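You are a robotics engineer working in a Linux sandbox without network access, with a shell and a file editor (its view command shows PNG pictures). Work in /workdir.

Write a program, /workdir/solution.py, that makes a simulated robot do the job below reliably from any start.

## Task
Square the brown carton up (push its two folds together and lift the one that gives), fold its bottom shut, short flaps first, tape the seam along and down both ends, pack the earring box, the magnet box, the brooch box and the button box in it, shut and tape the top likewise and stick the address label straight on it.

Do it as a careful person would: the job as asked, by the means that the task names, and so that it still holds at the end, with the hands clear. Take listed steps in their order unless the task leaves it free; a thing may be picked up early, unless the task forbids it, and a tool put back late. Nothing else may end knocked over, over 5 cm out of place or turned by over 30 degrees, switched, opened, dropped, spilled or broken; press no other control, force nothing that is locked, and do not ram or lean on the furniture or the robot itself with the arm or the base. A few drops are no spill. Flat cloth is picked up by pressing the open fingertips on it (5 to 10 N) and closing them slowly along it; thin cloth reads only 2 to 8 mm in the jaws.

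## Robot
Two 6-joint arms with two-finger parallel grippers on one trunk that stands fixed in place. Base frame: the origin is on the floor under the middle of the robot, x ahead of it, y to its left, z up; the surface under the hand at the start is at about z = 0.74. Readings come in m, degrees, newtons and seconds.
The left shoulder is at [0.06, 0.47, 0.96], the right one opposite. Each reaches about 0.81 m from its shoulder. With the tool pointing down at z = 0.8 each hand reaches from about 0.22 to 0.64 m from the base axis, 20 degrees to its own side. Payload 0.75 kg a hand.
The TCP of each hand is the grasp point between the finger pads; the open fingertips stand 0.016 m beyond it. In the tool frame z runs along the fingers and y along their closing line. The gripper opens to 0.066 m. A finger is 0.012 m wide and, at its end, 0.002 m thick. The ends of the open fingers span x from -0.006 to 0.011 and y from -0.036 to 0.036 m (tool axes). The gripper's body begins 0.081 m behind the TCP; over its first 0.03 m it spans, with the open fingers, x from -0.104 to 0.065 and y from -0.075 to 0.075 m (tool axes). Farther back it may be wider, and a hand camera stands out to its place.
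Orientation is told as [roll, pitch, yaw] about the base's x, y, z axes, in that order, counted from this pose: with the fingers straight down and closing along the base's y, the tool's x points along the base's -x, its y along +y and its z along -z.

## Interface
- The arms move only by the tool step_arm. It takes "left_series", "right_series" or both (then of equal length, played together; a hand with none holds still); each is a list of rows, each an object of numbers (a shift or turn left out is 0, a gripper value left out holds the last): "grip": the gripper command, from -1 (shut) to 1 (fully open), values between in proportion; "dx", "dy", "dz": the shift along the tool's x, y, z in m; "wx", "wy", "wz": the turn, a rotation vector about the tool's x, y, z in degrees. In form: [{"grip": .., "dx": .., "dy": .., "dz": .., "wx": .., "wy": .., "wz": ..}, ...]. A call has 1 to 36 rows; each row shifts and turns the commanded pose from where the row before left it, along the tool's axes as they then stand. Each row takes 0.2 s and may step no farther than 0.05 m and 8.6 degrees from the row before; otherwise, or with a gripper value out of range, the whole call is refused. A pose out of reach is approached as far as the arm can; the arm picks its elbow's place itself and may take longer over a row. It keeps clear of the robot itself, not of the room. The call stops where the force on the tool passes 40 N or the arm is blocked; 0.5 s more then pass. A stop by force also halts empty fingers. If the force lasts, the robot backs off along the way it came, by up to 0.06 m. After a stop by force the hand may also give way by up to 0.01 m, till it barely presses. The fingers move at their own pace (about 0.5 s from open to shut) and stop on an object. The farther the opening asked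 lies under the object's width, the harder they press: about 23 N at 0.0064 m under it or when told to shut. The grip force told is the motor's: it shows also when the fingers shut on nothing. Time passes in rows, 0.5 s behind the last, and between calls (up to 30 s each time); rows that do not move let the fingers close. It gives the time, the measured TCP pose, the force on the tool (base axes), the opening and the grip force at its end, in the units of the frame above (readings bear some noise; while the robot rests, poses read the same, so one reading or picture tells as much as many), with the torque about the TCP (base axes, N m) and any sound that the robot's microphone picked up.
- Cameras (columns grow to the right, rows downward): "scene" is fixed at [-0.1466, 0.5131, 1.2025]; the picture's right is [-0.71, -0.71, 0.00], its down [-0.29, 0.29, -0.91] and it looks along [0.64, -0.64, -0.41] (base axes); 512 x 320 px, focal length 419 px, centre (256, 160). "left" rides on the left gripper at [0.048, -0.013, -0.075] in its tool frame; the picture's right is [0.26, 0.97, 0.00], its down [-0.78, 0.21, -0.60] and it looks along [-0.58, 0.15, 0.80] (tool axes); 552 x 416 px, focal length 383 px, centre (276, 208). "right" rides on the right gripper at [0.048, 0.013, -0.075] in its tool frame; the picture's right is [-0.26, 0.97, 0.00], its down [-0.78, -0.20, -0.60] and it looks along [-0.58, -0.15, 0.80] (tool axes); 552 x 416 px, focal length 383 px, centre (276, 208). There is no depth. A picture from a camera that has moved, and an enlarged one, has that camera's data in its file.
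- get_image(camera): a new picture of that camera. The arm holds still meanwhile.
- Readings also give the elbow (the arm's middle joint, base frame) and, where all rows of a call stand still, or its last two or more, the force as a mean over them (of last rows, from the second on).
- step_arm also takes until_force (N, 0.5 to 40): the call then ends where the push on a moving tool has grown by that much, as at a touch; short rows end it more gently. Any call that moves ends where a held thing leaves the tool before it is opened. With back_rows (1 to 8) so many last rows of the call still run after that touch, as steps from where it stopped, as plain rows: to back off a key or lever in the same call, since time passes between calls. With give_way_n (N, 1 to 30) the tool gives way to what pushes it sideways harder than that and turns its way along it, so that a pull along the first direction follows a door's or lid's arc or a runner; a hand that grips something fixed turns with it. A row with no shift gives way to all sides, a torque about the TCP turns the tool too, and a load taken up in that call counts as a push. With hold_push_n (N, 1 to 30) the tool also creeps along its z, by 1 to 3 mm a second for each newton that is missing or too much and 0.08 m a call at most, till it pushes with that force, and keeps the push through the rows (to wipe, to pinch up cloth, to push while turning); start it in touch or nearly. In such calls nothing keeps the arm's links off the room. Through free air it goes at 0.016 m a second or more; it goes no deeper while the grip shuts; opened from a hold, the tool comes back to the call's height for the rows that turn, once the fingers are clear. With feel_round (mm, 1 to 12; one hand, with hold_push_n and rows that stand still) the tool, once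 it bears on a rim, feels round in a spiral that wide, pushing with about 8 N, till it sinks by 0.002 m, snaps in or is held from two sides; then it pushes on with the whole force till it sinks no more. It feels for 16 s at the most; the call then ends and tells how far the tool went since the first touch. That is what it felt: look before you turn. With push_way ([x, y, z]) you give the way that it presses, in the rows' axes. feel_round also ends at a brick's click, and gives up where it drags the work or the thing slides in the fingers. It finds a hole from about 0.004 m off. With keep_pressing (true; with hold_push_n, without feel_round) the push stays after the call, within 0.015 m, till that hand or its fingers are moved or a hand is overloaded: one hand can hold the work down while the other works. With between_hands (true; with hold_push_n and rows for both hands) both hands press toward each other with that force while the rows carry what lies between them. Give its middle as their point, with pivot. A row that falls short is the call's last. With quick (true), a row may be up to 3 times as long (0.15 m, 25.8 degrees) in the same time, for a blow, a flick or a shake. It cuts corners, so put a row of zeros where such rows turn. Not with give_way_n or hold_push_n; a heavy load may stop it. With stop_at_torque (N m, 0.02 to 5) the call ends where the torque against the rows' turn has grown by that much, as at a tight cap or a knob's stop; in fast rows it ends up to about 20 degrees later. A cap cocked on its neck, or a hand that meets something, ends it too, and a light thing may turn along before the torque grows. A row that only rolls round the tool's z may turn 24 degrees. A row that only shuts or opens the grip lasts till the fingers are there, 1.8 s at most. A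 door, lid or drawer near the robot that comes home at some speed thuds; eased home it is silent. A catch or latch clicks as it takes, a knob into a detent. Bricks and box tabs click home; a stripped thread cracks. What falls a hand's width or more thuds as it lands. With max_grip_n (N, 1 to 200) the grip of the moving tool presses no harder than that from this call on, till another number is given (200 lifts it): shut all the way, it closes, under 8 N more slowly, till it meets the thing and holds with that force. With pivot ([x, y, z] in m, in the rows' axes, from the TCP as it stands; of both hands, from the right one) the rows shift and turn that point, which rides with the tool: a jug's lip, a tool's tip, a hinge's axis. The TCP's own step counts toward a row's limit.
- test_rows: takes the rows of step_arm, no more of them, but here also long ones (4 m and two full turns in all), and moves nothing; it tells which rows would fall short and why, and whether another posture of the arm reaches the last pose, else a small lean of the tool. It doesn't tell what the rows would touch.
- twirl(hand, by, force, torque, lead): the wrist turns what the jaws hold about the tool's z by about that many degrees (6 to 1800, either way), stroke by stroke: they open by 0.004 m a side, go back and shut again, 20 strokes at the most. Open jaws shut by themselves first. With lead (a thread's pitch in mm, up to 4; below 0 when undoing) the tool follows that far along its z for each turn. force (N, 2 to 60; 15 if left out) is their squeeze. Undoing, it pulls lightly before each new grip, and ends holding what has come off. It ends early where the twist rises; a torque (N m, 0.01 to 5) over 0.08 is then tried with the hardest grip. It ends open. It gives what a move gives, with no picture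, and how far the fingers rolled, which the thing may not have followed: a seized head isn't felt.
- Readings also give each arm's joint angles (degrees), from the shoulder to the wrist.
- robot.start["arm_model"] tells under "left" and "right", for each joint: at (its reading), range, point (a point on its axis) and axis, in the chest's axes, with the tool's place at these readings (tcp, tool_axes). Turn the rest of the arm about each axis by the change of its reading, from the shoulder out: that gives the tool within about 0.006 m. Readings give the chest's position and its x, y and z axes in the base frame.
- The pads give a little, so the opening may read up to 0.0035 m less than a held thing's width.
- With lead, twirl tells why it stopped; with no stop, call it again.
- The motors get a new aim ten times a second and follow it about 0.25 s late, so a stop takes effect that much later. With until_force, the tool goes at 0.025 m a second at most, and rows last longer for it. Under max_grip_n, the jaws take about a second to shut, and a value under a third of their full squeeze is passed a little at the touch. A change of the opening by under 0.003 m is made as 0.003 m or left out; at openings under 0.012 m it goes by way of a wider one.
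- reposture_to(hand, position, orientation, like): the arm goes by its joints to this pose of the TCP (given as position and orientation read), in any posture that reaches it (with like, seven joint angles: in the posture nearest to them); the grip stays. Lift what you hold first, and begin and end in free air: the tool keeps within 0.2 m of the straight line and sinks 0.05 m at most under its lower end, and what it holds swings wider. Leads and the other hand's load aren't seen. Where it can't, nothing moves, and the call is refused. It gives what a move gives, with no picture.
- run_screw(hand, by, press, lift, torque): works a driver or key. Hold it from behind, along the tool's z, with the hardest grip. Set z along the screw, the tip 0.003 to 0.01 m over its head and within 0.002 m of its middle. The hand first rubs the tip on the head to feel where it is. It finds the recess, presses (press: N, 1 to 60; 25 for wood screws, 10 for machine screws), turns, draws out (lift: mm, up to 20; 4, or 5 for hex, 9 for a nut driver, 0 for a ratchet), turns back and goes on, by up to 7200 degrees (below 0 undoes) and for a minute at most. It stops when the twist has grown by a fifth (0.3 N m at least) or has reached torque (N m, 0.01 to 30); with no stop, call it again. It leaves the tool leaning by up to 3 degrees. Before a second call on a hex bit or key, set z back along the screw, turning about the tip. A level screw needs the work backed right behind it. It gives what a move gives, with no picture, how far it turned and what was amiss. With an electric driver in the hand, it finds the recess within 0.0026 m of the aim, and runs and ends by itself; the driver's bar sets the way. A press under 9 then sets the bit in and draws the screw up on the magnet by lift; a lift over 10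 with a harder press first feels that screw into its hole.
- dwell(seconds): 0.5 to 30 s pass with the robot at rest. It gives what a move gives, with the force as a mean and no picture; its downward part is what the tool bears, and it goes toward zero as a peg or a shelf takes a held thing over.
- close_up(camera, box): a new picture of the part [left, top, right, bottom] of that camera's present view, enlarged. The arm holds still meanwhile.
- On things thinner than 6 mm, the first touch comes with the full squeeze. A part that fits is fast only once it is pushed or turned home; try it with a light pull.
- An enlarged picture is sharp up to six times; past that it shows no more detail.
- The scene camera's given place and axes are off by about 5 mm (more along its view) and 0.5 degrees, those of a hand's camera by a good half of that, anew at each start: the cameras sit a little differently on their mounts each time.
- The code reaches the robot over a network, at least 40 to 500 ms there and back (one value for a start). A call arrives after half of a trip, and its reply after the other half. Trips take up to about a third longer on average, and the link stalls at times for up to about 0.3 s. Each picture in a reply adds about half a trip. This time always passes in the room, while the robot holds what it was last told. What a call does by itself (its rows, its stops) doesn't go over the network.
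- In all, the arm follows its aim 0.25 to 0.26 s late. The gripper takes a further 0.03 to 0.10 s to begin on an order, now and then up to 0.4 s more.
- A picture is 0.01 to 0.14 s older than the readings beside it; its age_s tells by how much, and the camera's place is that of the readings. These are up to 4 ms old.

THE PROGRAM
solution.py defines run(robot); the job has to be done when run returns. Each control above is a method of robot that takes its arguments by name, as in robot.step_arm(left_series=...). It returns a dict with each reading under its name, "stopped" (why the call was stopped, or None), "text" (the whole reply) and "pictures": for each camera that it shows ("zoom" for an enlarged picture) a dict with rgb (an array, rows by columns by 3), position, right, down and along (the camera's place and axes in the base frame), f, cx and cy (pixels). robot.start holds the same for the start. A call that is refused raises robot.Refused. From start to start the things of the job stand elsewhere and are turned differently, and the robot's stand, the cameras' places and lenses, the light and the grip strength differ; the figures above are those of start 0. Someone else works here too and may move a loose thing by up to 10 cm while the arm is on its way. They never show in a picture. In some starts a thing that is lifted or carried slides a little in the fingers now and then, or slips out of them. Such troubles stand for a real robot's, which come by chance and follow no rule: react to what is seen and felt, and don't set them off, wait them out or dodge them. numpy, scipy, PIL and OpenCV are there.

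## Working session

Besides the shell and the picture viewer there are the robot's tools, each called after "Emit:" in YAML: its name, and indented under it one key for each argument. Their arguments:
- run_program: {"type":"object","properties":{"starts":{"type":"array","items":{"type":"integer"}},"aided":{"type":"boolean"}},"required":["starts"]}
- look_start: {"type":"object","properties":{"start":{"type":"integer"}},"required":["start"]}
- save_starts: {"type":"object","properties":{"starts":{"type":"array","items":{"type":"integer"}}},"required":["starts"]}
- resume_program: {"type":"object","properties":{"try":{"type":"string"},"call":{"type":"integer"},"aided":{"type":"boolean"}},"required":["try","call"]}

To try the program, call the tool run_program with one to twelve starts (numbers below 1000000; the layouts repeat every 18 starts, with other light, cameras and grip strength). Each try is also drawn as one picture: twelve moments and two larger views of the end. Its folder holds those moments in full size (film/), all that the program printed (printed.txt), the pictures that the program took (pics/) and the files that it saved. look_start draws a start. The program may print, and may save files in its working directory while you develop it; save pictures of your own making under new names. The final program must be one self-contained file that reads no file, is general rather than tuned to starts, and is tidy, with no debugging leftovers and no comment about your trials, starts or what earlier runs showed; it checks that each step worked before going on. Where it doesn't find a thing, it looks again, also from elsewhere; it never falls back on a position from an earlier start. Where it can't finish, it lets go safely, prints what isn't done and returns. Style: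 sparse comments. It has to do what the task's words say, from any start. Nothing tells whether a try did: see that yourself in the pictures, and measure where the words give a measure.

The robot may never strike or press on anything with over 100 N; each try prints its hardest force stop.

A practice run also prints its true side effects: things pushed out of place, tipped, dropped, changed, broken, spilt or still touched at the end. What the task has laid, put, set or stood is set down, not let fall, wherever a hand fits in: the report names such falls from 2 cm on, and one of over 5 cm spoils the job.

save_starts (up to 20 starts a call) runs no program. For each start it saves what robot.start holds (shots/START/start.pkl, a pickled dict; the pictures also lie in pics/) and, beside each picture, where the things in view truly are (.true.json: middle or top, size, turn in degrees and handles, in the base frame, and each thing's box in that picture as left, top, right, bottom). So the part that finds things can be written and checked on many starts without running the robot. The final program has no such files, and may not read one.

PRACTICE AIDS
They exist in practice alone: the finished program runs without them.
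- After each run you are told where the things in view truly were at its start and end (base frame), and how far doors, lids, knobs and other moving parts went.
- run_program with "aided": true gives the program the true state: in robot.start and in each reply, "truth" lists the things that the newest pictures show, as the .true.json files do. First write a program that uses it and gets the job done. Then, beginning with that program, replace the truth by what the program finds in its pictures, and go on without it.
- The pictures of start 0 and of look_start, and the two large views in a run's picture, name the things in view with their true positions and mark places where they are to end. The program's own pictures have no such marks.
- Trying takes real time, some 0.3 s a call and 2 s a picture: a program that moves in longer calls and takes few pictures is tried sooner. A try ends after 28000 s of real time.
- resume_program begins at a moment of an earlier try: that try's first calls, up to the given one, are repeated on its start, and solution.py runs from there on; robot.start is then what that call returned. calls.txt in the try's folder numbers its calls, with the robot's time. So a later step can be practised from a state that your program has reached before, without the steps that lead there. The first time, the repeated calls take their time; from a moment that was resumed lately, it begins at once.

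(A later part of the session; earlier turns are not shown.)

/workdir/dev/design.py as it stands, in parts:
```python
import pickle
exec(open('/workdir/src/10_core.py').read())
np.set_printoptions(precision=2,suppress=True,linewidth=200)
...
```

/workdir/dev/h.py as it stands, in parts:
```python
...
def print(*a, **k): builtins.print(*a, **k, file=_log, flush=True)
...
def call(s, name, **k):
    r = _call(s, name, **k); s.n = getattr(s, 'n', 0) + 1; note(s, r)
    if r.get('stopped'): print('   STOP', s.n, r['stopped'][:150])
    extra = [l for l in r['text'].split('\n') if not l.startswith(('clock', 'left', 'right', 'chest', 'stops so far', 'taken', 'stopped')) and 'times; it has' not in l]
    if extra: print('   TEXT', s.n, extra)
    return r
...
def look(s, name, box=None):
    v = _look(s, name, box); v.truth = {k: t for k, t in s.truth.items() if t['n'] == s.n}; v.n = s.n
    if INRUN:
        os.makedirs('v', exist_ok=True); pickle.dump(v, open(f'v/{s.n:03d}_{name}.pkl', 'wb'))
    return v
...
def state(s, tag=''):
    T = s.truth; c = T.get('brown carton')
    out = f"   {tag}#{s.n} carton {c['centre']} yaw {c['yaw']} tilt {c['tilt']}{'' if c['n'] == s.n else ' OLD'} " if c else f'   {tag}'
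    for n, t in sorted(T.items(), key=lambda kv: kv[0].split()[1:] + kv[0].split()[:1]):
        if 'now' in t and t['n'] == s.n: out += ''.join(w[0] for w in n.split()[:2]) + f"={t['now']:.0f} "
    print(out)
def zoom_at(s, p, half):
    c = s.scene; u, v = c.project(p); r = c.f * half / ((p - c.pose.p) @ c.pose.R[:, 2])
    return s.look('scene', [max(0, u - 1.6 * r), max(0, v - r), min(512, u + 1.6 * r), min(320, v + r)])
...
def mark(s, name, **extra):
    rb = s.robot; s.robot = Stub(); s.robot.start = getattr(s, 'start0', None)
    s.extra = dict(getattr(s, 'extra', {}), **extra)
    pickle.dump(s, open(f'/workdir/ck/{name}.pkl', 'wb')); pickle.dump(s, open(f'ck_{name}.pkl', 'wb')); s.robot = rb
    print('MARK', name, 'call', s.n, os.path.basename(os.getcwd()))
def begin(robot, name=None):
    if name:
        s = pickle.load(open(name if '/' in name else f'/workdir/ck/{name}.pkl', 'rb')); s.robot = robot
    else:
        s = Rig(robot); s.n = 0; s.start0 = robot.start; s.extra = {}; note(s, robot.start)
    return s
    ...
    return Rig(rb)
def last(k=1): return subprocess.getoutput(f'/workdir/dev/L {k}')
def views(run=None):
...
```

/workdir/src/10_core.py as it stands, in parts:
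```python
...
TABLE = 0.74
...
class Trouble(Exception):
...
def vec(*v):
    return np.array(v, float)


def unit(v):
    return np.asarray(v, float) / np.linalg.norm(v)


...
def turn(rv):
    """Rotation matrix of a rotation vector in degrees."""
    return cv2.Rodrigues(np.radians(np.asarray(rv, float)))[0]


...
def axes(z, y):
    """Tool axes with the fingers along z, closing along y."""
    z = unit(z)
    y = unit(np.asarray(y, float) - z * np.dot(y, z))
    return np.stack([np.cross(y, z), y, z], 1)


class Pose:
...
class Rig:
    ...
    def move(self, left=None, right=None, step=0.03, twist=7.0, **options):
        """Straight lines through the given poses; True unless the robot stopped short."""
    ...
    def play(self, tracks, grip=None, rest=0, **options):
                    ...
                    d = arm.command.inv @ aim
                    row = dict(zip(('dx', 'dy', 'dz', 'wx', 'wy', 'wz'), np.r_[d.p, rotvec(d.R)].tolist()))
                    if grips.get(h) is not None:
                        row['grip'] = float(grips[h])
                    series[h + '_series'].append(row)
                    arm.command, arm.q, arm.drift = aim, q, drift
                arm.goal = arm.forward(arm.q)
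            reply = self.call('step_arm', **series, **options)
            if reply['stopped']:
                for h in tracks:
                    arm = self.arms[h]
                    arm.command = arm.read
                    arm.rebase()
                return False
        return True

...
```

View /workdir/tmp/m.png

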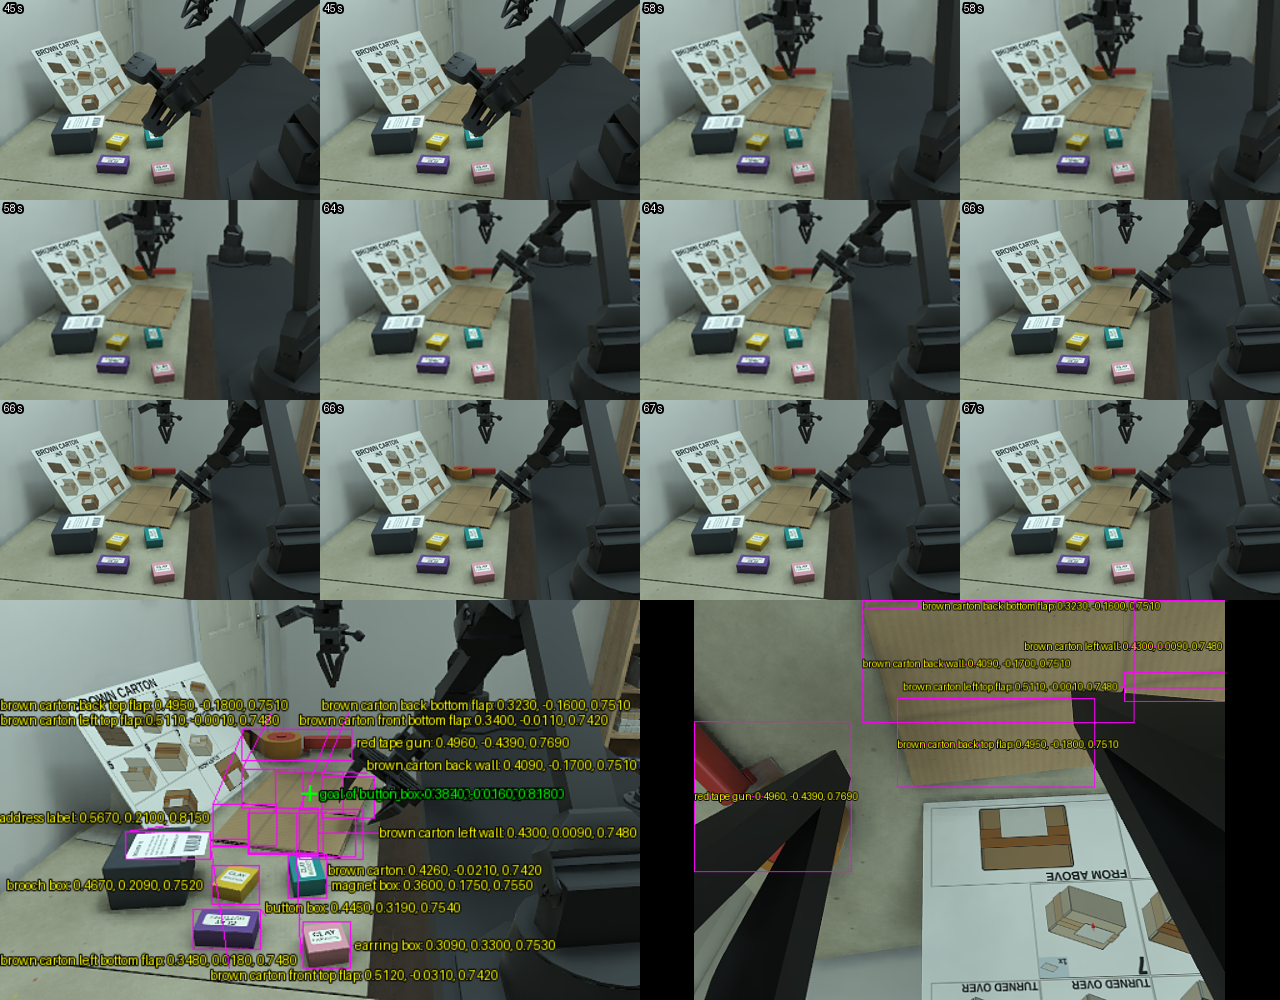

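```bash
cd /workdir
python3 - <<'E'
import re
s=open('/workdir/src/10_core.py').read()
s=s.replace("""            if reply['stopped']:
                for h in tracks:""","""            if 'out of reach' in reply['text']:
                raise Trouble('a place is out of reach')
            if reply['stopped']:
                for h in tracks:""")
open('/workdir/src/10_core.py','w').write(s)
s=open('/workdir/dev/h.py').read()
s=s.replace("if not l.startswith(('clock', 'left', 'right', 'chest', 'stops so far', 'taken', 'stopped'))","if not l.startswith(('clock', 'left_', 'right_', 'left joints', 'right joints', 'chest', 'stops so far', 'taken', 'stopped'))")
open('/workdir/dev/h.py','w').write(s)
E
cat > solution.py <<'E'
import sys; sys.path.insert(0, '/workdir/dev')
from h import *
def run(robot):
    g = begin(robot, 'cal1')
    C = Pose((0.426, -0.021, TABLE + 0.003), turn(Z * -97)); u, v = C.R[:, 0], C.R[:, 1]
    t = np.radians(27); RL = axes(v * np.sin(t) - Z * np.cos(t), v)
    tipL = vec(0.003, -0.002, 0.016)
    def L(p): return Pose(p - RL @ tipL, RL)
    def tilt(t): t = np.radians(t); return axes(-u * np.sin(t) - Z * np.cos(t), -u)
    tipR = vec(0.003, -0.034, 0.016)
    def Rr(p, t=42): return Pose(p - tilt(t) @ tipR, tilt(t))
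    V = -0.02; U = -0.01
    def rep():
        print(f'#{g.n} tips', np.round(C.inv @ (g.left.now @ tipL) * 1000, 1), np.round(C.inv @ (g.right.now @ tipR) * 1000, 1), 'F', g.left.force, g.right.force)
    g.move(left=L(C @ vec(U, -0.131, 0.12)), right=Rr(C @ vec(0.275, V, 0.12)), grip=dict(left=-1, right=1))
    g.move(left=L(C @ vec(U, -0.131, 0.02)), right=Rr(C @ vec(0.275, V, 0.02)), rest=1); rep()
    g.move(left=L(C @ vec(U, -0.131, 0.003)), right=Rr(C @ vec(0.27, V, 0.002)), rest=1); rep()
    g.move(left=L(C @ vec(U, -0.116, 0.003)), step=0.005, rest=1); rep(); g.look('left'); state(g)
    g.move(left=L(C @ vec(U, -0.115, -0.005)), step=0.005, rest=1); rep(); g.look('left'); state(g)
    g.move(right=Rr(C @ vec(0.25, V, 0.002)), step=0.005, rest=1); rep()
    mark(g, 'sq0')
    def arc(a, rad=0.142): r = np.radians(a); return Rr(C @ vec(0.108 + rad * np.cos(r), V, 0.002 + rad * np.sin(r)), min(42 + a * 0.3, 65))
    at = 0
    for top in (25, 45, 65):
        g.move(right=[arc(a) for a in range(at + 5, top + 1, 5)], step=0.01, rest=1); rep()
        zoom_at(g, C @ vec(0.07, 0, 0.05), 0.16); state(g, 'held ')
        at = max(0, top - 45)
        g.move(right=[arc(a) for a in range(top - 5, at - 1, -5)], step=0.01, rest=1); rep()
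        zoom_at(g, C @ vec(0.07, 0, 0.05), 0.16); state(g, 'free ')
    mark(g, 'sq1')
E
```

```text
(no output)
```

Emit:
resume_program:
  try: "010_start1"
  call: 31
  aided: true

```text
start 1: the program ran to its end; ended at 100 s after 20 calls; force stops 0; side effects: order right is still touched; order front bottom is still touched; picture: runs/019_start1/film.png
truly, at the start (base frame, m): brown carton middle [0.426, -0.021, 0.742], turned -97.0 degrees; earring box middle [0.309, 0.33, 0.753], turned -161.0 degrees; brown carton inside top [0.384, -0.016, 0.818], turned -97.0 degrees; magnet box middle [0.36, 0.175, 0.755], turned -72.0 degrees; brooch box middle [0.467, 0.209, 0.752], turned 169.0 degrees; button box middle [0.445, 0.319, 0.754], turned 4.0 degrees; address label middle [0.567, 0.21, 0.815], turned -76.0 degrees; brown carton front bottom flap middle [0.34, -0.011, 0.742], turned to 0.0 degrees (shut 90.0, open 0.0); brown carton left bottom flap middle [0.348, 0.018, 0.748], turned to 0.0 degrees (shut 90.0, open 0.0); brown carton back bottom flap middle [0.323, -0.16, 0.751], turned to 0.0 degrees (shut 90.0, open 0.0); brown carton left wall middle [0.43, 0.009, 0.748], turned to 2.0 degrees (shut 90.0, open 0.0); brown carton back wall middle [0.409, -0.17, 0.751], turned to 178.0 degrees (shut 90.0, open 0.0); brown carton left top flap middle [0.511, -0.001, 0.748], turned to 0.0 degrees (shut 90.0, open 0.0); brown carton front top flap middle [0.512, -0.031, 0.742], turned to 0.0 degrees (shut 90.0, open 0.0); brown carton back top flap middle [0.495, -0.18, 0.751], turned to 0.0 degrees (shut 90.0, open 0.0); carton leaflet middle [0.684, -0.096, 0.873], turned -101.0 degrees
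truly, at the end (base frame, m): brown carton middle [0.442, -0.021, 0.742], turned -94.0 degrees; earring box middle [0.309, 0.33, 0.753], turned -161.0 degrees; brown carton inside top [0.4, -0.018, 0.819], turned -94.0 degrees; magnet box middle [0.36, 0.175, 0.755], turned -72.0 degrees; brooch box middle [0.467, 0.209, 0.752], turned 169.0 degrees; button box middle [0.445, 0.319, 0.754], turned 4.0 degrees; address label middle [0.567, 0.21, 0.815], turned -76.0 degrees; brown carton front bottom flap middle [0.356, -0.015, 0.742], turned to -0.2 degrees (shut 90.0, open 0.0); brown carton left bottom flap middle [0.363, 0.021, 0.774], turned to 1.5 degrees (shut 90.0, open 0.0); brown carton right bottom flap middle [0.347, -0.189, 0.772], turned to 0.4 degrees (shut 90.0, open 0.0); brown carton right wall middle [0.429, -0.195, 0.771], turned to 23.0 degrees (shut 90.0, open 0.0); brown carton back wall middle [0.432, -0.159, 0.804], turned to 157.0 degrees (shut 90.0, open 0.0); brown carton back bottom flap middle [0.346, -0.152, 0.804], turned to 0.9 degrees (shut 90.0, open 0.0); brown carton left wall middle [0.445, 0.016, 0.775], turned to 23.0 degrees (shut 90.0, open 0.0); brown carton right top flap middle [0.512, -0.201, 0.771], turned to -0.0 degrees (shut 90.0, open 0.0); brown carton back top flap middle [0.518, -0.165, 0.804], turned to 0.0 degrees (shut 90.0, open 0.0)
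truly, parts that move: brown carton front bottom flap turns from 90 (shut) to 0 (open) degrees: 0 at the start, -6.5 to 0 on the way, -0.2 at the end; brown carton left bottom flap turns from 90 (shut) to 0 (open) degrees: 0 at the start, 0 to 1.6 on the way, 1.5 at the end; brown carton back bottom flap turns from 90 (shut) to 0 (open) degrees: 0 at the start, 0 to 1 on the way, 0.9 at the end; brown carton left wall turns from 90 (shut) to 0 (open) degrees: 2 at the start, 2 to 42.1 on the way, 23 at the end; brown carton back wall turns from 90 (shut) to 0 (open) degrees: 178 at the start, 137.9 to 178 on the way, 157 at the end; brown carton left top flap turns from 90 (shut) to 0 (open) degrees: 0 at the start, 0 to 0 on the way, 0 at the end; brown carton front top flap turns from 90 (shut) to 0 (open) degrees: 0 at the start, 0 to 0 on the way, 0 at the end; brown carton back top flap turns from 90 (shut) to 0 (open) degrees: 0 at the start, 0 to 0 on the way, 0 at the end
```

```bash
cd /workdir; cat $(dev/L)/log.txt; dev/sv -c 4 -s 0.6 -8
```

```text
#33 tips [  -7.9 -130.6   23.3] [275.4 -20.2  20.1] F [ 2.5 -3.5  3.5] [ 2.3 -0.8  5. ]
#34 tips [  -9.6 -131.5    4.4] [270.3 -21.1   1.8] F [-2.4  6.6  3.9] [-6.7 -2.1  5.9]
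#35 tips [  -8.3 -116.2    4.1] [270.1 -20.5   1.7] F [-6.5 12.2  4.4] [-5.8 -2.2  5.4]
   #36 carton [0.433, -0.025, 0.742] yaw -98.0 tilt 0 fb=-0 lb=0 bt=0 ft=0 lt=0 bw=178 lw=2 
#37 tips [  -5.3 -112.6    3.7] [269.9 -20.    1.7] F [-5.1  9.9 11.2] [-4.7 -2.5  4.4]
   #38 carton [0.436, -0.027, 0.742] yaw -98.0 tilt 0 fb=-0 lb=0 bt=0 ft=0 lt=0 bw=178 lw=2 
#39 tips [  -5.6 -111.6    3.6] [253.7 -19.7   0.5] F [-5.8 10.5 12. ] [-5.6 -6.9  3.7]
MARK sq0 call 39 019_start1
#40 tips [  -5.3 -110.9    3.7] [239.6 -21.3  57.1] F [-4.2  7.9 10.4] [  4.2   0.5 -10. ]
   held #41 carton [0.438, -0.025, 0.747] yaw -96.0 tilt 2 bb=0 fb=-0 lb=0 rb=-0 bt=0 rt=-0 bw=156 lw=24 rw=24 
#42 tips [  -5.1 -110.7    3.6] [249.3 -21.3   1.4] F [-3.1  7.6 10.6] [-7.9 -3.7  5.7]
   free #43 carton [0.438, -0.025, 0.742] yaw -96.0 tilt 0 bb=0 fb=-0 lb=0 bt=0 ft=0 lt=0 bw=173 lw=7 
#44 tips [  -5.1 -109.4    3.8] [214.9 -18.6  93.5] F [-2.8  8.1 11.5] [  2.5  -6.1 -12.5]
   held #45 carton [0.44, -0.024, 0.743] yaw -96.0 tilt 0 bb=0 fb=-0 lb=0 rb=-0 bt=0 rt=-0 bw=138 lw=42 rw=42 
#46 tips [  -5.  -109.6    3.5] [249.3 -19.3   1.9] F [-2.9  5.  11. ] [-7.5 -2.6  4.3]
   free #47 carton [0.439, -0.025, 0.742] yaw -96.0 tilt 0 bb=0 fb=-0 lb=0 rb=-0 bt=0 ft=0 lt=0 bw=165 lw=15 
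#48 tips [  -7.3 -100.5   12.4] [192.8   0.9 117.6] F [-2.9 16.7 20.1] [ -0.8 -27.1  -4.3]
   held #49 carton [0.45, -0.009, 0.762] yaw -89.0 tilt 6 bb=1 fb=-6 lb=2 rb=1 bt=0 rt=-0 bw=142 lw=38 rw=38 
#50 tips [  -4.9 -108.     3.5] [241.6 -19.3  51.1] F [-0.7  4.   7.8] [1.2 1.3 3.6]
   free #51 carton [0.442, -0.021, 0.742] yaw -94.0 tilt 0 bb=1 fb=-0 lb=2 rb=0 bt=0 rt=-0 bw=157 lw=23 rw=23 
MARK sq1 call 51 019_start1
[36, 38, 41, 43, 45, 47, 49, 51]
```

View /workdir/tmp/m.png

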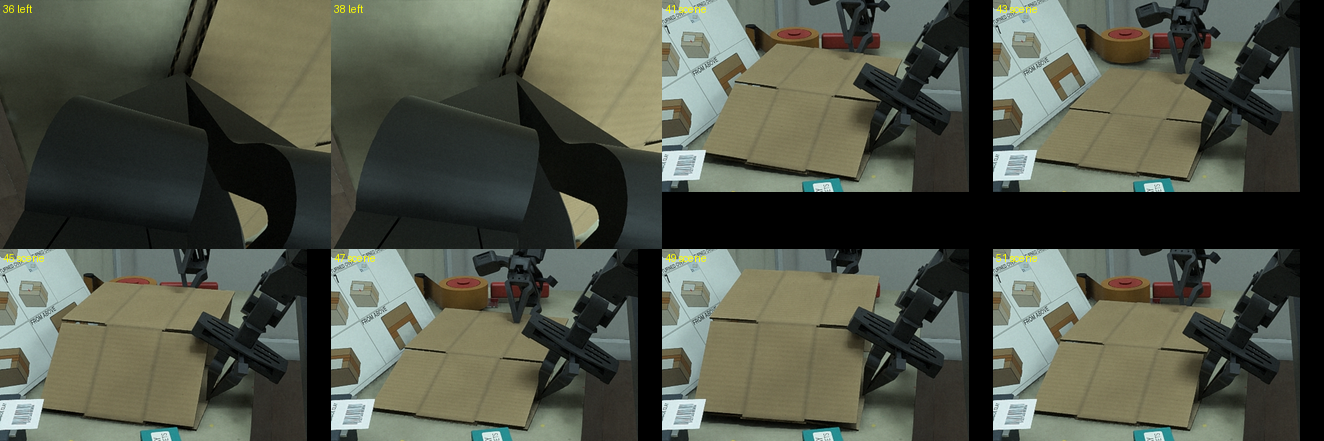

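```bash
cd /workdir; cp ck/sq1.pkl ck/sq1_019.pkl
cat > solution.py <<'E'
import sys; sys.path.insert(0, '/workdir/dev')
from h import *
def run(robot):
    g = begin(robot, 'sq1_019')
    C = Pose((0.442, -0.021, TABLE + 0.003), turn(Z * -94)); u, v = C.R[:, 0], C.R[:, 1]
    t = np.radians(52); RL = axes(turn(Z * 15) @ u * np.sin(t) - Z * np.cos(t), turn(Z * 15) @ v)
    if RL[2, 0] > 0: RL = axes(RL[:, 2], -RL[:, 1])
    tipL = vec(0.009, 0, 0.016)
    def L(p): return Pose(p - RL @ tipL, RL)
    def tilt(t): t = np.radians(t); return axes(-u * np.sin(t) - Z * np.cos(t), -u)
    tipR = vec(0.003, -0.034, 0.016)
    def Rr(p, t=42): return Pose(p - tilt(t) @ tipR, tilt(t))
    V = -0.03
    def rep():
        print(f'#{g.n} tips', np.round(C.inv @ (g.left.now @ tipL) * 1000, 1), np.round(C.inv @ (g.right.now @ tipR) * 1000, 1), 'F', g.left.force, g.right.force)
    g.move(left=[g.left.goal + vec(-0.005, 0, 0.012), g.left.goal + vec(-0.02, 0.03, 0.12), L(C @ vec(-0.14, -0.06, 0.12)), L(C @ vec(-0.125, V, 0.03)), L(C @ vec(-0.114, V, -0.001))], rest=1); rep()
    zoom_at(g, C @ vec(0.07, 0, 0.05), 0.16); state(g)
    def arc(a, rad=0.14): r = np.radians(a); return Rr(C @ vec(0.105 + rad * np.cos(r), V, 0.002 + rad * np.sin(r)), min(42 + a * 0.3, 70))
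    at = 20
    for top in (60, 80, 95, 105):
        g.move(right=[arc(a) for a in range(at + 5, top + 1, 5)], step=0.015, rest=1); rep()
        zoom_at(g, C @ vec(0.07, 0, 0.07), 0.16); state(g, 'held ')
        at = max(0, top - 45)
        g.move(right=[arc(a) for a in range(top - 5, at - 1, -5)], step=0.015, rest=1); rep()
        zoom_at(g, C @ vec(0.07, 0, 0.07), 0.16); state(g, 'free ')
    mark(g, 'sq2')
E
```

```text
(no output)
```

Emit:
resume_program:
  try: "019_start1"
  call: 51
  aided: true

```text
start 1: the program ran to its end; ended at 134 s after 18 calls; force stops 0; side effects: order right is still touched; order magnets is still touched; picture: runs/020_start1/film.png
truly, at the start (base frame, m): brown carton middle [0.426, -0.021, 0.742], turned -97.0 degrees; earring box middle [0.309, 0.33, 0.753], turned -161.0 degrees; brown carton inside top [0.384, -0.016, 0.818], turned -97.0 degrees; magnet box middle [0.36, 0.175, 0.755], turned -72.0 degrees; brooch box middle [0.467, 0.209, 0.752], turned 169.0 degrees; button box middle [0.445, 0.319, 0.754], turned 4.0 degrees; address label middle [0.567, 0.21, 0.815], turned -76.0 degrees; brown carton front bottom flap middle [0.34, -0.011, 0.742], turned to 0.0 degrees (shut 90.0, open 0.0); brown carton left bottom flap middle [0.348, 0.018, 0.748], turned to 0.0 degrees (shut 90.0, open 0.0); brown carton back bottom flap middle [0.323, -0.16, 0.751], turned to 0.0 degrees (shut 90.0, open 0.0); brown carton left wall middle [0.43, 0.009, 0.748], turned to 2.0 degrees (shut 90.0, open 0.0); brown carton back wall middle [0.409, -0.17, 0.751], turned to 178.0 degrees (shut 90.0, open 0.0); brown carton left top flap middle [0.511, -0.001, 0.748], turned to 0.0 degrees (shut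 90.0, open 0.0); brown carton front top flap middle [0.512, -0.031, 0.742], turned to 0.0 degrees (shut 90.0, open 0.0); brown carton back top flap middle [0.495, -0.18, 0.751], turned to 0.0 degrees (shut 90.0, open 0.0); carton leaflet middle [0.684, -0.096, 0.873], turned -101.0 degrees
truly, at the end (base frame, m): brown carton middle [0.45, -0.013, 0.773], turned -94.0 degrees; earring box middle [0.309, 0.33, 0.753], turned -161.0 degrees; brown carton inside top [0.41, 0.013, 0.846], turned -94.0 degrees; magnet box middle [0.363, 0.17, 0.755], turned -69.0 degrees; brooch box middle [0.467, 0.209, 0.752], turned 169.0 degrees; button box middle [0.445, 0.319, 0.754], turned 4.0 degrees; address label middle [0.567, 0.21, 0.815], turned -76.0 degrees; brown carton right wall middle [0.439, -0.173, 0.85], turned to 20.1 degrees (shut 90.0, open 0.0); brown carton right bottom flap middle [0.357, -0.167, 0.851], turned to 1.1 degrees (shut 90.0, open 0.0); brown carton back wall middle [0.442, -0.13, 0.868], turned to 159.9 degrees (shut 90.0, open 0.0); brown carton left wall middle [0.453, 0.03, 0.791], turned to 20.1 degrees (shut 90.0, open 0.0); brown carton back bottom flap middle [0.356, -0.124, 0.868], turned to -0.8 degrees (shut 90.0, open 0.0); brown carton left bottom flap middle [0.37, 0.035, 0.79], turned to 0.9 degrees (shut 90.0, open 0.0); brown carton front bottom flap middle [0.364, -0.007, 0.773], turned to -0.1 degrees (shut 90.0, open 0.0); brown carton back top flap middle [0.528, -0.136, 0.867], turned to 0.0 degrees (shut 90.0, open 0.0); brown carton left top flap middle [0.535, 0.024, 0.79], turned to 0.0 degrees (shut 90.0, open 0.0)
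truly, parts that move: brown carton front bottom flap turns from 90 (shut) to 0 (open) degrees: 0 at the start, -0.3 to 0 on the way, -0.1 at the end; brown carton left bottom flap turns from 90 (shut) to 0 (open) degrees: 0 at the start, 0 to 1.6 on the way, 0.9 at the end; brown carton back bottom flap turns from 90 (shut) to 0 (open) degrees: 0 at the start, -0.8 to 1 on the way, -0.8 at the end; brown carton left wall turns from 90 (shut) to 0 (open) degrees: 2 at the start, 2 to 42.1 on the way, 20.1 at the end; brown carton back wall turns from 90 (shut) to 0 (open) degrees: 178 at the start, 137.9 to 178 on the way, 159.9 at the end; brown carton left top flap turns from 90 (shut) to 0 (open) degrees: 0 at the start, 0 to 0 on the way, 0 at the end; brown carton front top flap turns from 90 (shut) to 0 (open) degrees: 0 at the start, 0 to 0.1 on the way, 0.1 at the end; brown carton back top flap turns from 90 (shut) to 0 (open) degrees: 0 at the start, 0 to 0 on the way, 0 at the end
```

```bash
cd /workdir; cat $(dev/L)/log.txt; dev/sv -c 4 -s 0.6 -8
```

```text
#52 tips [-111.4  -25.5   10.5] [242.  -48.9  50.2] F [-7.4  8.8 18.1] [0.1 0.9 3.8]
   #53 carton [0.44, -0.019, 0.742] yaw -94.0 tilt 0 bb=1 fb=-0 lb=2 rb=0 bt=0 lt=0 bw=158 lw=22 rw=22 
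#54 tips [-110.9  -24.5   10.4] [175.4 -29.5 120.2] F [-6.9  9.3 15.6] [-0.6 -1.6 -7.7]
   held #55 carton [0.45, -0.006, 0.77] yaw -91.0 tilt 16 bb=1 fb=-0 lb=1 rb=0 bt=0 lt=0 rt=-0 bw=158 lw=22 
#56 tips [-110.5  -24.4   10. ] [239.1 -31.6  38.3] F [-5.2  6.9 16.3] [-4.3 -0.5  4.4]
   free #57 carton [0.449, -0.012, 0.742] yaw -92.0 tilt 0 bb=1 fb=-0 lb=1 rb=0 bt=0 ft=0 lt=0 bw=162 lw=18 
#58 tips [-111.1  -23.1   10.5] [130.6 -27.6 140.4] F [-4.7  7.1 13.8] [-8.5 -4.7  2.7]
   held #59 carton [0.451, 0.0, 0.789] yaw -91.0 tilt 27 bb=1 fb=-0 lb=1 rb=0 bt=0 ft=0 lt=0 bw=163 lw=17 
#60 tips [-110.5  -23.3   10. ] [220.2 -29.2  83.2] F [ 0.2  3.6 11.9] [1.6 1.  3.4]
   free #61 carton [0.449, -0.016, 0.758] yaw -91.0 tilt 9 bb=1 fb=-0 lb=1 rb=0 bt=0 lt=0 rt=-0 bw=163 lw=17 
#62 tips [-114.2  -20.     9.5] [101.4 -22.1 147.4] F [-0.6  8.9 12.9] [-10.8 -20.8  12.9]
   held #63 carton [0.453, 0.004, 0.797] yaw -92.0 tilt 32 bb=-1 fb=-0 lb=1 rb=1 bt=0 ft=0 lt=0 bw=158 lw=22 
#64 tips [-112.1  -22.9    7.6] [194.7 -29.  108.4] F [-0.6  2.9 10.8] [ 2.4  1.4 -0.5]
   free #65 carton [0.449, -0.014, 0.766] yaw -93.0 tilt 13 bb=-1 fb=-0 lb=1 rb=1 bt=0 lt=0 rt=-0 bw=160 lw=20 
#66 tips [-119.3  -16.6    7.7] [ 79.6 -13.5 154.4] F [ 1.8 11.7 13. ] [-12.7 -26.6  19. ]
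   held #67 carton [0.46, 0.012, 0.803] yaw -92.0 tilt 36 bb=-1 fb=-0 lb=1 rb=1 bt=0 ft=0 lt=0 bw=159 lw=21 
#68 tips [-113.1  -22.2    7.5] [175.4 -30.3 121.6] F [0.5 3.5 9.2] [10.3  3.3 -6.2]
   free #69 carton [0.45, -0.013, 0.773] yaw -94.0 tilt 17 bb=-1 fb=-0 lb=1 rb=1 bt=0 ft=0 lt=0 bw=160 lw=20 
MARK sq2 call 69 020_start1
[53, 55, 57, 59, 61, 63, 65, 67, 69]
```

View /workdir/tmp/m.png

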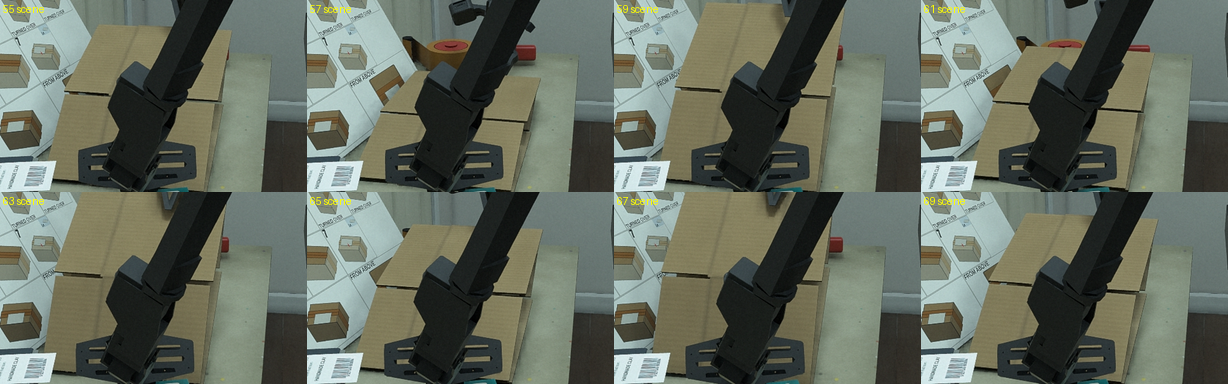

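```bash
cd /workdir; cat > solution.py <<'E'
import sys; sys.path.insert(0, '/workdir/dev')
from h import *
def run(robot):
    g = begin(robot, 'sq1_019')
    C = Pose((0.442, -0.021, TABLE + 0.003), turn(Z * -94)); u, v = C.R[:, 0], C.R[:, 1]
    def left(t):
        t = np.radians(t); RL = axes(turn(Z * 5) @ u * np.sin(t) - Z * np.cos(t), turn(Z * 5) @ v)
        return axes(RL[:, 2], -RL[:, 1]) if RL[2, 0] > 0 else RL
    tipL = vec(0.009, 0, 0.016)
    def L(p, t=42): return Pose(p - left(t) @ tipL, left(t))
    def tilt(t): t = np.radians(t); return axes(-u * np.sin(t) - Z * np.cos(t), -u)
    tipR = vec(0.003, -0.034, 0.016)
    def Rr(p, t=42): return Pose(p - tilt(t) @ tipR, tilt(t))
    V = -0.025
    def rep():
        print(f'#{g.n} tips', np.round(C.inv @ (g.left.now @ tipL) * 1000, 1), np.round(C.inv @ (g.right.now @ tipR) * 1000, 1), 'F', g.left.force, g.right.force)
    g.move(left=[g.left.goal + vec(-0.005, 0, 0.012), g.left.goal + vec(-0.02, 0.03, 0.12), L(C @ vec(-0.14, -0.06, 0.12)), L(C @ vec(-0.122, V, 0.03)), L(C @ vec(-0.116, V, 0.004))], rest=1); rep()
    g.move(right=[Rr(C @ vec(0.29, V, 0.04), 30), Rr(C @ vec(0.32, V, 0.07), 20)])
    g.move(left=[L(C @ vec(-0.065, V, 0.004))], rest=1); rep()
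    zoom_at(g, C @ vec(0.07, 0, 0.05), 0.16); state(g)
    c = g.truth['brown carton']; C = Pose((*c['centre'][:2], TABLE + 0.003), turn(Z * c['yaw'])); u, v = C.R[:, 0], C.R[:, 1]
    g.move(left=L(C @ vec(-0.115, V, -0.002), 50), rest=1); rep()
    def arc(a, pre=0.008):
        r = np.radians(a); fold = vec(0.105 + 0.154 * np.cos(r), V, 0.004 + 0.154 * np.sin(r)); d = unit(fold - vec(-0.105, V, 0))
        return Rr(C @ (fold - pre * d + vec(-0.004, 0, -0.015)), 20)
    g.move(right=[arc(15, -0.02), arc(15, 0.005)], rest=1); rep()
    mark(g, 'sq2a')
    at = 15
    for top in (40, 65, 90, 105):
        g.move(right=[arc(a) for a in range(at + 5, top + 1, 5)], step=0.015, rest=1); rep()
        zoom_at(g, C @ vec(0.07, 0, 0.07), 0.16); state(g, 'held ')
        if top == 90: g.call('dwell', seconds=20)
        at = max(15, top - 55)
        g.move(right=[arc(a, 0.004) for a in range(top - 5, at - 1, -5)], step=0.015, rest=1); rep()
        zoom_at(g, C @ vec(0.07, 0, 0.07), 0.16); state(g, 'free ')
    mark(g, 'sq2')
E
```

```text
(no output)
```

Emit:
resume_program:
  try: "019_start1"
  call: 51
  aided: true

```text
start 1: the program ran to its end; ended at 162 s after 23 calls; force stops 0; side effects: order left is still touched; order back is still touched; picture: runs/021_start1/film.png
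truly, at the start (base frame, m): brown carton middle [0.426, -0.021, 0.742], turned -97.0 degrees; earring box middle [0.309, 0.33, 0.753], turned -161.0 degrees; brown carton inside top [0.384, -0.016, 0.818], turned -97.0 degrees; magnet box middle [0.36, 0.175, 0.755], turned -72.0 degrees; brooch box middle [0.467, 0.209, 0.752], turned 169.0 degrees; button box middle [0.445, 0.319, 0.754], turned 4.0 degrees; address label middle [0.567, 0.21, 0.815], turned -76.0 degrees; brown carton front bottom flap middle [0.34, -0.011, 0.742], turned to 0.0 degrees (shut 90.0, open 0.0); brown carton left bottom flap middle [0.348, 0.018, 0.748], turned to 0.0 degrees (shut 90.0, open 0.0); brown carton back bottom flap middle [0.323, -0.16, 0.751], turned to 0.0 degrees (shut 90.0, open 0.0); brown carton left wall middle [0.43, 0.009, 0.748], turned to 2.0 degrees (shut 90.0, open 0.0); brown carton back wall middle [0.409, -0.17, 0.751], turned to 178.0 degrees (shut 90.0, open 0.0); brown carton left top flap middle [0.511, -0.001, 0.748], turned to 0.0 degrees (shut 90.0, open 0.0); brown carton front top flap middle [0.512, -0.031, 0.742], turned to 0.0 degrees (shut 90.0, open 0.0); brown carton back top flap middle [0.495, -0.18, 0.751], turned to 0.0 degrees (shut 90.0, open 0.0); carton leaflet middle [0.684, -0.096, 0.873], turned -101.0 degrees
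truly, at the end (base frame, m): brown carton middle [0.45, -0.06, 0.757], turned -93.0 degrees; earring box middle [0.309, 0.33, 0.753], turned -161.0 degrees; magnet box middle [0.36, 0.175, 0.755], turned -72.0 degrees; brooch box middle [0.467, 0.209, 0.752], turned 169.0 degrees; button box middle [0.445, 0.319, 0.754], turned 4.0 degrees; address label middle [0.567, 0.21, 0.815], turned -76.0 degrees; brown carton left wall middle [0.454, 0.066, 0.816], turned to 96.9 degrees (shut 90.0, open 0.0); brown carton left bottom flap middle [0.371, 0.069, 0.815], turned to 0.8 degrees (shut 90.0, open 0.0); brown carton right wall middle [0.444, -0.146, 0.847], turned to 96.9 degrees (shut 90.0, open 0.0); brown carton right bottom flap middle [0.362, -0.142, 0.845], turned to 0.0 degrees (shut 90.0, open 0.0); brown carton left top flap middle [0.536, 0.062, 0.818], turned to 0.0 degrees (shut 90.0, open 0.0); brown carton front bottom flap middle [0.363, -0.056, 0.756], turned to 1.1 degrees (shut 90.0, open 0.0); brown carton right top flap middle [0.527, -0.149, 0.848], turned to -0.0 degrees (shut 90.0, open 0.0); brown carton back wall middle [0.449, -0.02, 0.906], turned to 83.2 degrees (shut 90.0, open 0.0); brown carton back bottom flap middle [0.362, -0.017, 0.904], turned to 0.9 degrees (shut 90.0, open 0.0); brown carton back top flap middle [0.535, -0.024, 0.907], turned to 0.0 degrees (shut 90.0, open 0.0)
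truly, parts that move: brown carton front bottom flap turns from 90 (shut) to 0 (open) degrees: 0 at the start, -0.3 to 1.1 on the way, 1.1 at the end; brown carton left bottom flap turns from 90 (shut) to 0 (open) degrees: 0 at the start, 0 to 1.6 on the way, 0.8 at the end; brown carton back bottom flap turns from 90 (shut) to 0 (open) degrees: 0 at the start, 0 to 1 on the way, 0.9 at the end; brown carton left wall turns from 90 (shut) to 0 (open) degrees: 2 at the start, 2 to 106.7 on the way, 96.9 at the end; brown carton back wall turns from 90 (shut) to 0 (open) degrees: 178 at the start, 73.4 to 178 on the way, 83.2 at the end; brown carton left top flap turns from 90 (shut) to 0 (open) degrees: 0 at the start, 0 to 0 on the way, 0 at the end; brown carton front top flap turns from 90 (shut) to 0 (open) degrees: 0 at the start, 0 to 0.1 on the way, 0.1 at the end; brown carton back top flap turns from 90 (shut) to 0 (open) degrees: 0 at the start, 0 to 0 on the way, 0 at the end
```

```bash
cd /workdir; cat $(dev/L)/log.txt; dev/sv -c 4 -s 0.6 -8
```

```text
#52 tips [-114.9  -26.5    4.7] [242.  -48.8  50.3] F [-6.9  5.9  5.5] [0.1 0.9 3.9]
#54 tips [-65.2 -25.3   5.4] [320.4 -24.2  68.3] F [-8.8  9.2  5.8] [ 0.1 -0.3 -7.1]
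   #55 carton [0.44, -0.061, 0.742] yaw -93.0 tilt 0 bb=1 fb=0 lb=1 rb=0 lt=0 rt=-0 bw=165 lw=15 rw=15 
#56 tips [-112.2  -23.6    1. ] [279.6 -29.3  69. ] F [ 2.4 -3.6  4.1] [ 1.6 -0.7 -6.9]
#57 tips [-113.6  -22.4    0.9] [248.  -21.3  28.8] F [ 2.  -1.1  6. ] [-8.8 -7.6  4.7]
MARK sq2a call 57 021_start1
#58 tips [-114.8  -21.9    0.8] [214.6 -23.6  83.3] F [0.7 0.6 6.6] [-0.3 -3.8 -7.3]
   held #59 carton [0.442, -0.056, 0.742] yaw -94.0 tilt 0 bb=1 lb=1 rb=0 bt=0 lt=0 rt=-0 bw=139 lw=41 rw=41 
#60 tips [-114.8  -21.9    0.8] [244.3 -23.3  29.7] F [ 0.9 -1.1  6.6] [2.1 0.4 4.5]
   free #61 carton [0.442, -0.056, 0.742] yaw -94.0 tilt 0 bb=1 fb=0 lb=1 rb=0 bt=0 rt=-0 bw=164 lw=16 rw=16 
#62 tips [-115.   -21.9    0.8] [160.4 -21.7 127.6] F [0.4 1.6 7.8] [-8.9 -8.1 -0.6]
   held #63 carton [0.443, -0.058, 0.746] yaw -93.0 tilt 2 bb=1 lb=1 rb=0 bt=0 lt=0 rt=-0 bw=115 lw=65 rw=65 
#64 tips [-115.   -21.9    0.8] [245.4 -24.1  29.5] F [2.7 1.1 6.5] [2.1 0.5 4.7]
   free #65 carton [0.443, -0.056, 0.742] yaw -93.0 tilt 0 bb=1 fb=0 lb=1 rb=0 bt=0 rt=-0 bw=162 lw=18 rw=18 
#66 tips [-116.1  -21.1    0.8] [ 94.4 -22.7 140.5] F [1.1 2.  7.4] [-9.9 -9.1 -0.3]
   held #67 carton [0.444, -0.06, 0.746] yaw -93.0 tilt 2 bb=1 fb=0 lb=1 rb=0 lt=0 rt=-0 bw=84 lw=96 rw=96 
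#69 tips [-114.9  -22.1    0.7] [223.5 -25.3  77.1] F [0.  0.8 6.9] [2.1 1.1 4. ]
   free #70 carton [0.444, -0.058, 0.742] yaw -93.0 tilt 0 bb=1 fb=0 lb=1 rb=0 bt=0 rt=-0 bw=142 lw=38 rw=38 
#71 tips [-121.9  -15.1    1.1] [ 73.8 -13.2 130.8] F [-0.6 11.1  7.4] [-10.8 -24.1  -1.1]
   held #72 carton [0.453, -0.059, 0.742] yaw -91.0 tilt 0 bb=1 lb=1 rb=0 bt=0 lt=0 rt=-0 bw=73 lw=107 rw=107 
#73 tips [-116.8  -19.1    2.5] [195.6 -25.  103.2] F [0.8 3.1 7.8] [11.7  6.  -3.4]
   free #74 carton [0.45, -0.06, 0.757] yaw -93.0 tilt 8 fb=1 lb=1 rb=0 ft=0 lt=0 rt=-0 bw=83 lw=97 rw=97 
MARK sq2 call 74 021_start1
[55, 59, 61, 63, 65, 67, 70, 72, 74]
```

View /workdir/tmp/m.png

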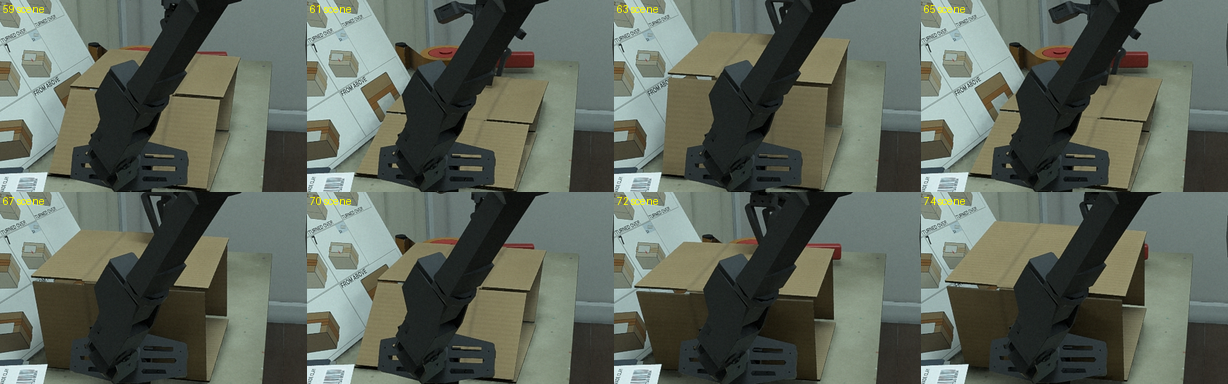

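```bash
cd /workdir; cp ck/sq2.pkl ck/sq2_021.pkl; cp ck/sq2a.pkl ck/sq2a_021.pkl; cat > solution.py <<'E'
import sys; sys.path.insert(0, '/workdir/dev')
from h import *
def run(robot):
    g = begin(robot, 'sq2_021')
    P = vec(0.44, -0.06, 0.81)
    g.look('right'); state(g)
    g.move(right=g.right.goal + vec(0, -0.05, 0.05), rest=2); g.look('right'); zoom_at(g, P, 0.16); state(g)
    g.move(left=g.left.goal + vec(0, 0.03, 0.03), rest=2); zoom_at(g, P, 0.16); state(g)
    g.move(left=g.left.goal + vec(-0.03, 0.05, 0.1), rest=2); zoom_at(g, P, 0.16); state(g)
    g.call('dwell', seconds=20); zoom_at(g, P, 0.16); state(g)
    mark(g, 'sq3')
E
```

```text
(no output)
```

Emit:
resume_program:
  try: "021_start1"
  call: 74
  aided: true

```text
start 1: the program ran to its end; ended at 191 s after 10 calls; force stops 0; side effects: none; picture: runs/022_start1/film.png
truly, at the start (base frame, m): brown carton middle [0.426, -0.021, 0.742], turned -97.0 degrees; earring box middle [0.309, 0.33, 0.753], turned -161.0 degrees; brown carton inside top [0.384, -0.016, 0.818], turned -97.0 degrees; magnet box middle [0.36, 0.175, 0.755], turned -72.0 degrees; brooch box middle [0.467, 0.209, 0.752], turned 169.0 degrees; button box middle [0.445, 0.319, 0.754], turned 4.0 degrees; address label middle [0.567, 0.21, 0.815], turned -76.0 degrees; brown carton front bottom flap middle [0.34, -0.011, 0.742], turned to 0.0 degrees (shut 90.0, open 0.0); brown carton left bottom flap middle [0.348, 0.018, 0.748], turned to 0.0 degrees (shut 90.0, open 0.0); brown carton back bottom flap middle [0.323, -0.16, 0.751], turned to 0.0 degrees (shut 90.0, open 0.0); brown carton left wall middle [0.43, 0.009, 0.748], turned to 2.0 degrees (shut 90.0, open 0.0); brown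 carton back wall middle [0.409, -0.17, 0.751], turned to 178.0 degrees (shut 90.0, open 0.0); brown carton left top flap middle [0.511, -0.001, 0.748], turned to 0.0 degrees (shut 90.0, open 0.0); brown carton front top flap middle [0.512, -0.031, 0.742], turned to 0.0 degrees (shut 90.0, open 0.0); brown carton back top flap middle [0.495, -0.18, 0.751], turned to 0.0 degrees (shut 90.0, open 0.0); carton leaflet middle [0.684, -0.096, 0.873], turned -101.0 degrees
truly, at the end (base frame, m): brown carton middle [0.45, -0.048, 0.742], turned -91.0 degrees; earring box middle [0.309, 0.33, 0.753], turned -161.0 degrees; magnet box middle [0.36, 0.175, 0.755], turned -72.0 degrees; brooch box middle [0.467, 0.209, 0.752], turned 169.0 degrees; button box middle [0.445, 0.319, 0.754], turned 4.0 degrees; address label middle [0.567, 0.21, 0.815], turned -76.0 degrees; brown carton right wall middle [0.448, -0.201, 0.802], turned to 51.9 degrees (shut 90.0, open 0.0); brown carton back wall middle [0.448, -0.14, 0.864], turned to 128.1 degrees (shut 90.0, open 0.0); brown carton right bottom flap middle [0.365, -0.2, 0.801], turned to 0.0 degrees (shut 90.0, open 0.0); brown carton left bottom flap middle [0.368, 0.013, 0.804], turned to 0.8 degrees (shut 90.0, open 0.0); brown carton back bottom flap middle [0.362, -0.139, 0.863], turned to 0.9 degrees (shut 90.0, open 0.0); brown carton left wall middle [0.45, 0.012, 0.804], turned to 51.9 degrees (shut 90.0, open 0.0); brown carton right top flap middle [0.53, -0.202, 0.801], turned to -0.0 degrees (shut 90.0, open 0.0); brown carton back top flap middle [0.535, -0.141, 0.863], turned to 0.1 degrees (shut 90.0, open 0.0); brown carton left top flap middle [0.533, 0.011, 0.804], turned to 0.0 degrees (shut 90.0, open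 0.0); brown carton front bottom flap middle [0.363, -0.047, 0.742], turned to 1.1 degrees (shut 90.0, open 0.0)
truly, parts that move: brown carton front bottom flap turns from 90 (shut) to 0 (open) degrees: 0 at the start, -0.3 to 1.1 on the way, 1.1 at the end; brown carton left bottom flap turns from 90 (shut) to 0 (open) degrees: 0 at the start, 0 to 1.6 on the way, 0.8 at the end; brown carton back bottom flap turns from 90 (shut) to 0 (open) degrees: 0 at the start, 0 to 1 on the way, 0.9 at the end; brown carton left wall turns from 90 (shut) to 0 (open) degrees: 2 at the start, 2 to 106.7 on the way, 51.9 at the end; brown carton back wall turns from 90 (shut) to 0 (open) degrees: 178 at the start, 73.4 to 178 on the way, 128.1 at the end; brown carton left top flap turns from 90 (shut) to 0 (open) degrees: 0 at the start, 0 to 0 on the way, 0 at the end; brown carton front top flap turns from 90 (shut) to 0 (open) degrees: 0 at the start, 0 to 0.1 on the way, 0.1 at the end; brown carton back top flap turns from 90 (shut) to 0 (open) degrees: 0 at the start, 0 to 0.1 on the way, 0.1 at the end
```

```bash
cd /workdir; cat $(dev/L)/log.txt; dev/sv -c 3 -s 0.7 -6
```

```text
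   #75 carton [0.45, -0.06, 0.757] yaw -93.0 tilt 8 fb=1 lb=1 rb=0 ft=0 lt=0 rt=-0 bw=83 lw=97 rw=97 
   #78 carton [0.449, -0.06, 0.758] yaw -93.0 tilt 9 bb=1 fb=1 lb=1 rb=0 ft=0 lt=0 bw=84 lw=96 rw=96 
   #80 carton [0.45, -0.048, 0.742] yaw -91.0 tilt 0 bb=1 fb=1 lb=1 rb=0 lt=0 rt=-0 bw=128 lw=52 rw=52 
   #82 carton [0.45, -0.048, 0.742] yaw -91.0 tilt 0 bb=1 lb=1 rb=0 bt=0 lt=0 rt=-0 bw=128 lw=52 rw=52 
   #84 carton [0.45, -0.048, 0.742] yaw -91.0 tilt 0 bb=1 lb=1 rb=0 bt=0 lt=0 rt=-0 bw=128 lw=52 rw=52 
MARK sq3 call 84 022_start1
[75, 77, 78, 80, 82, 84]
```

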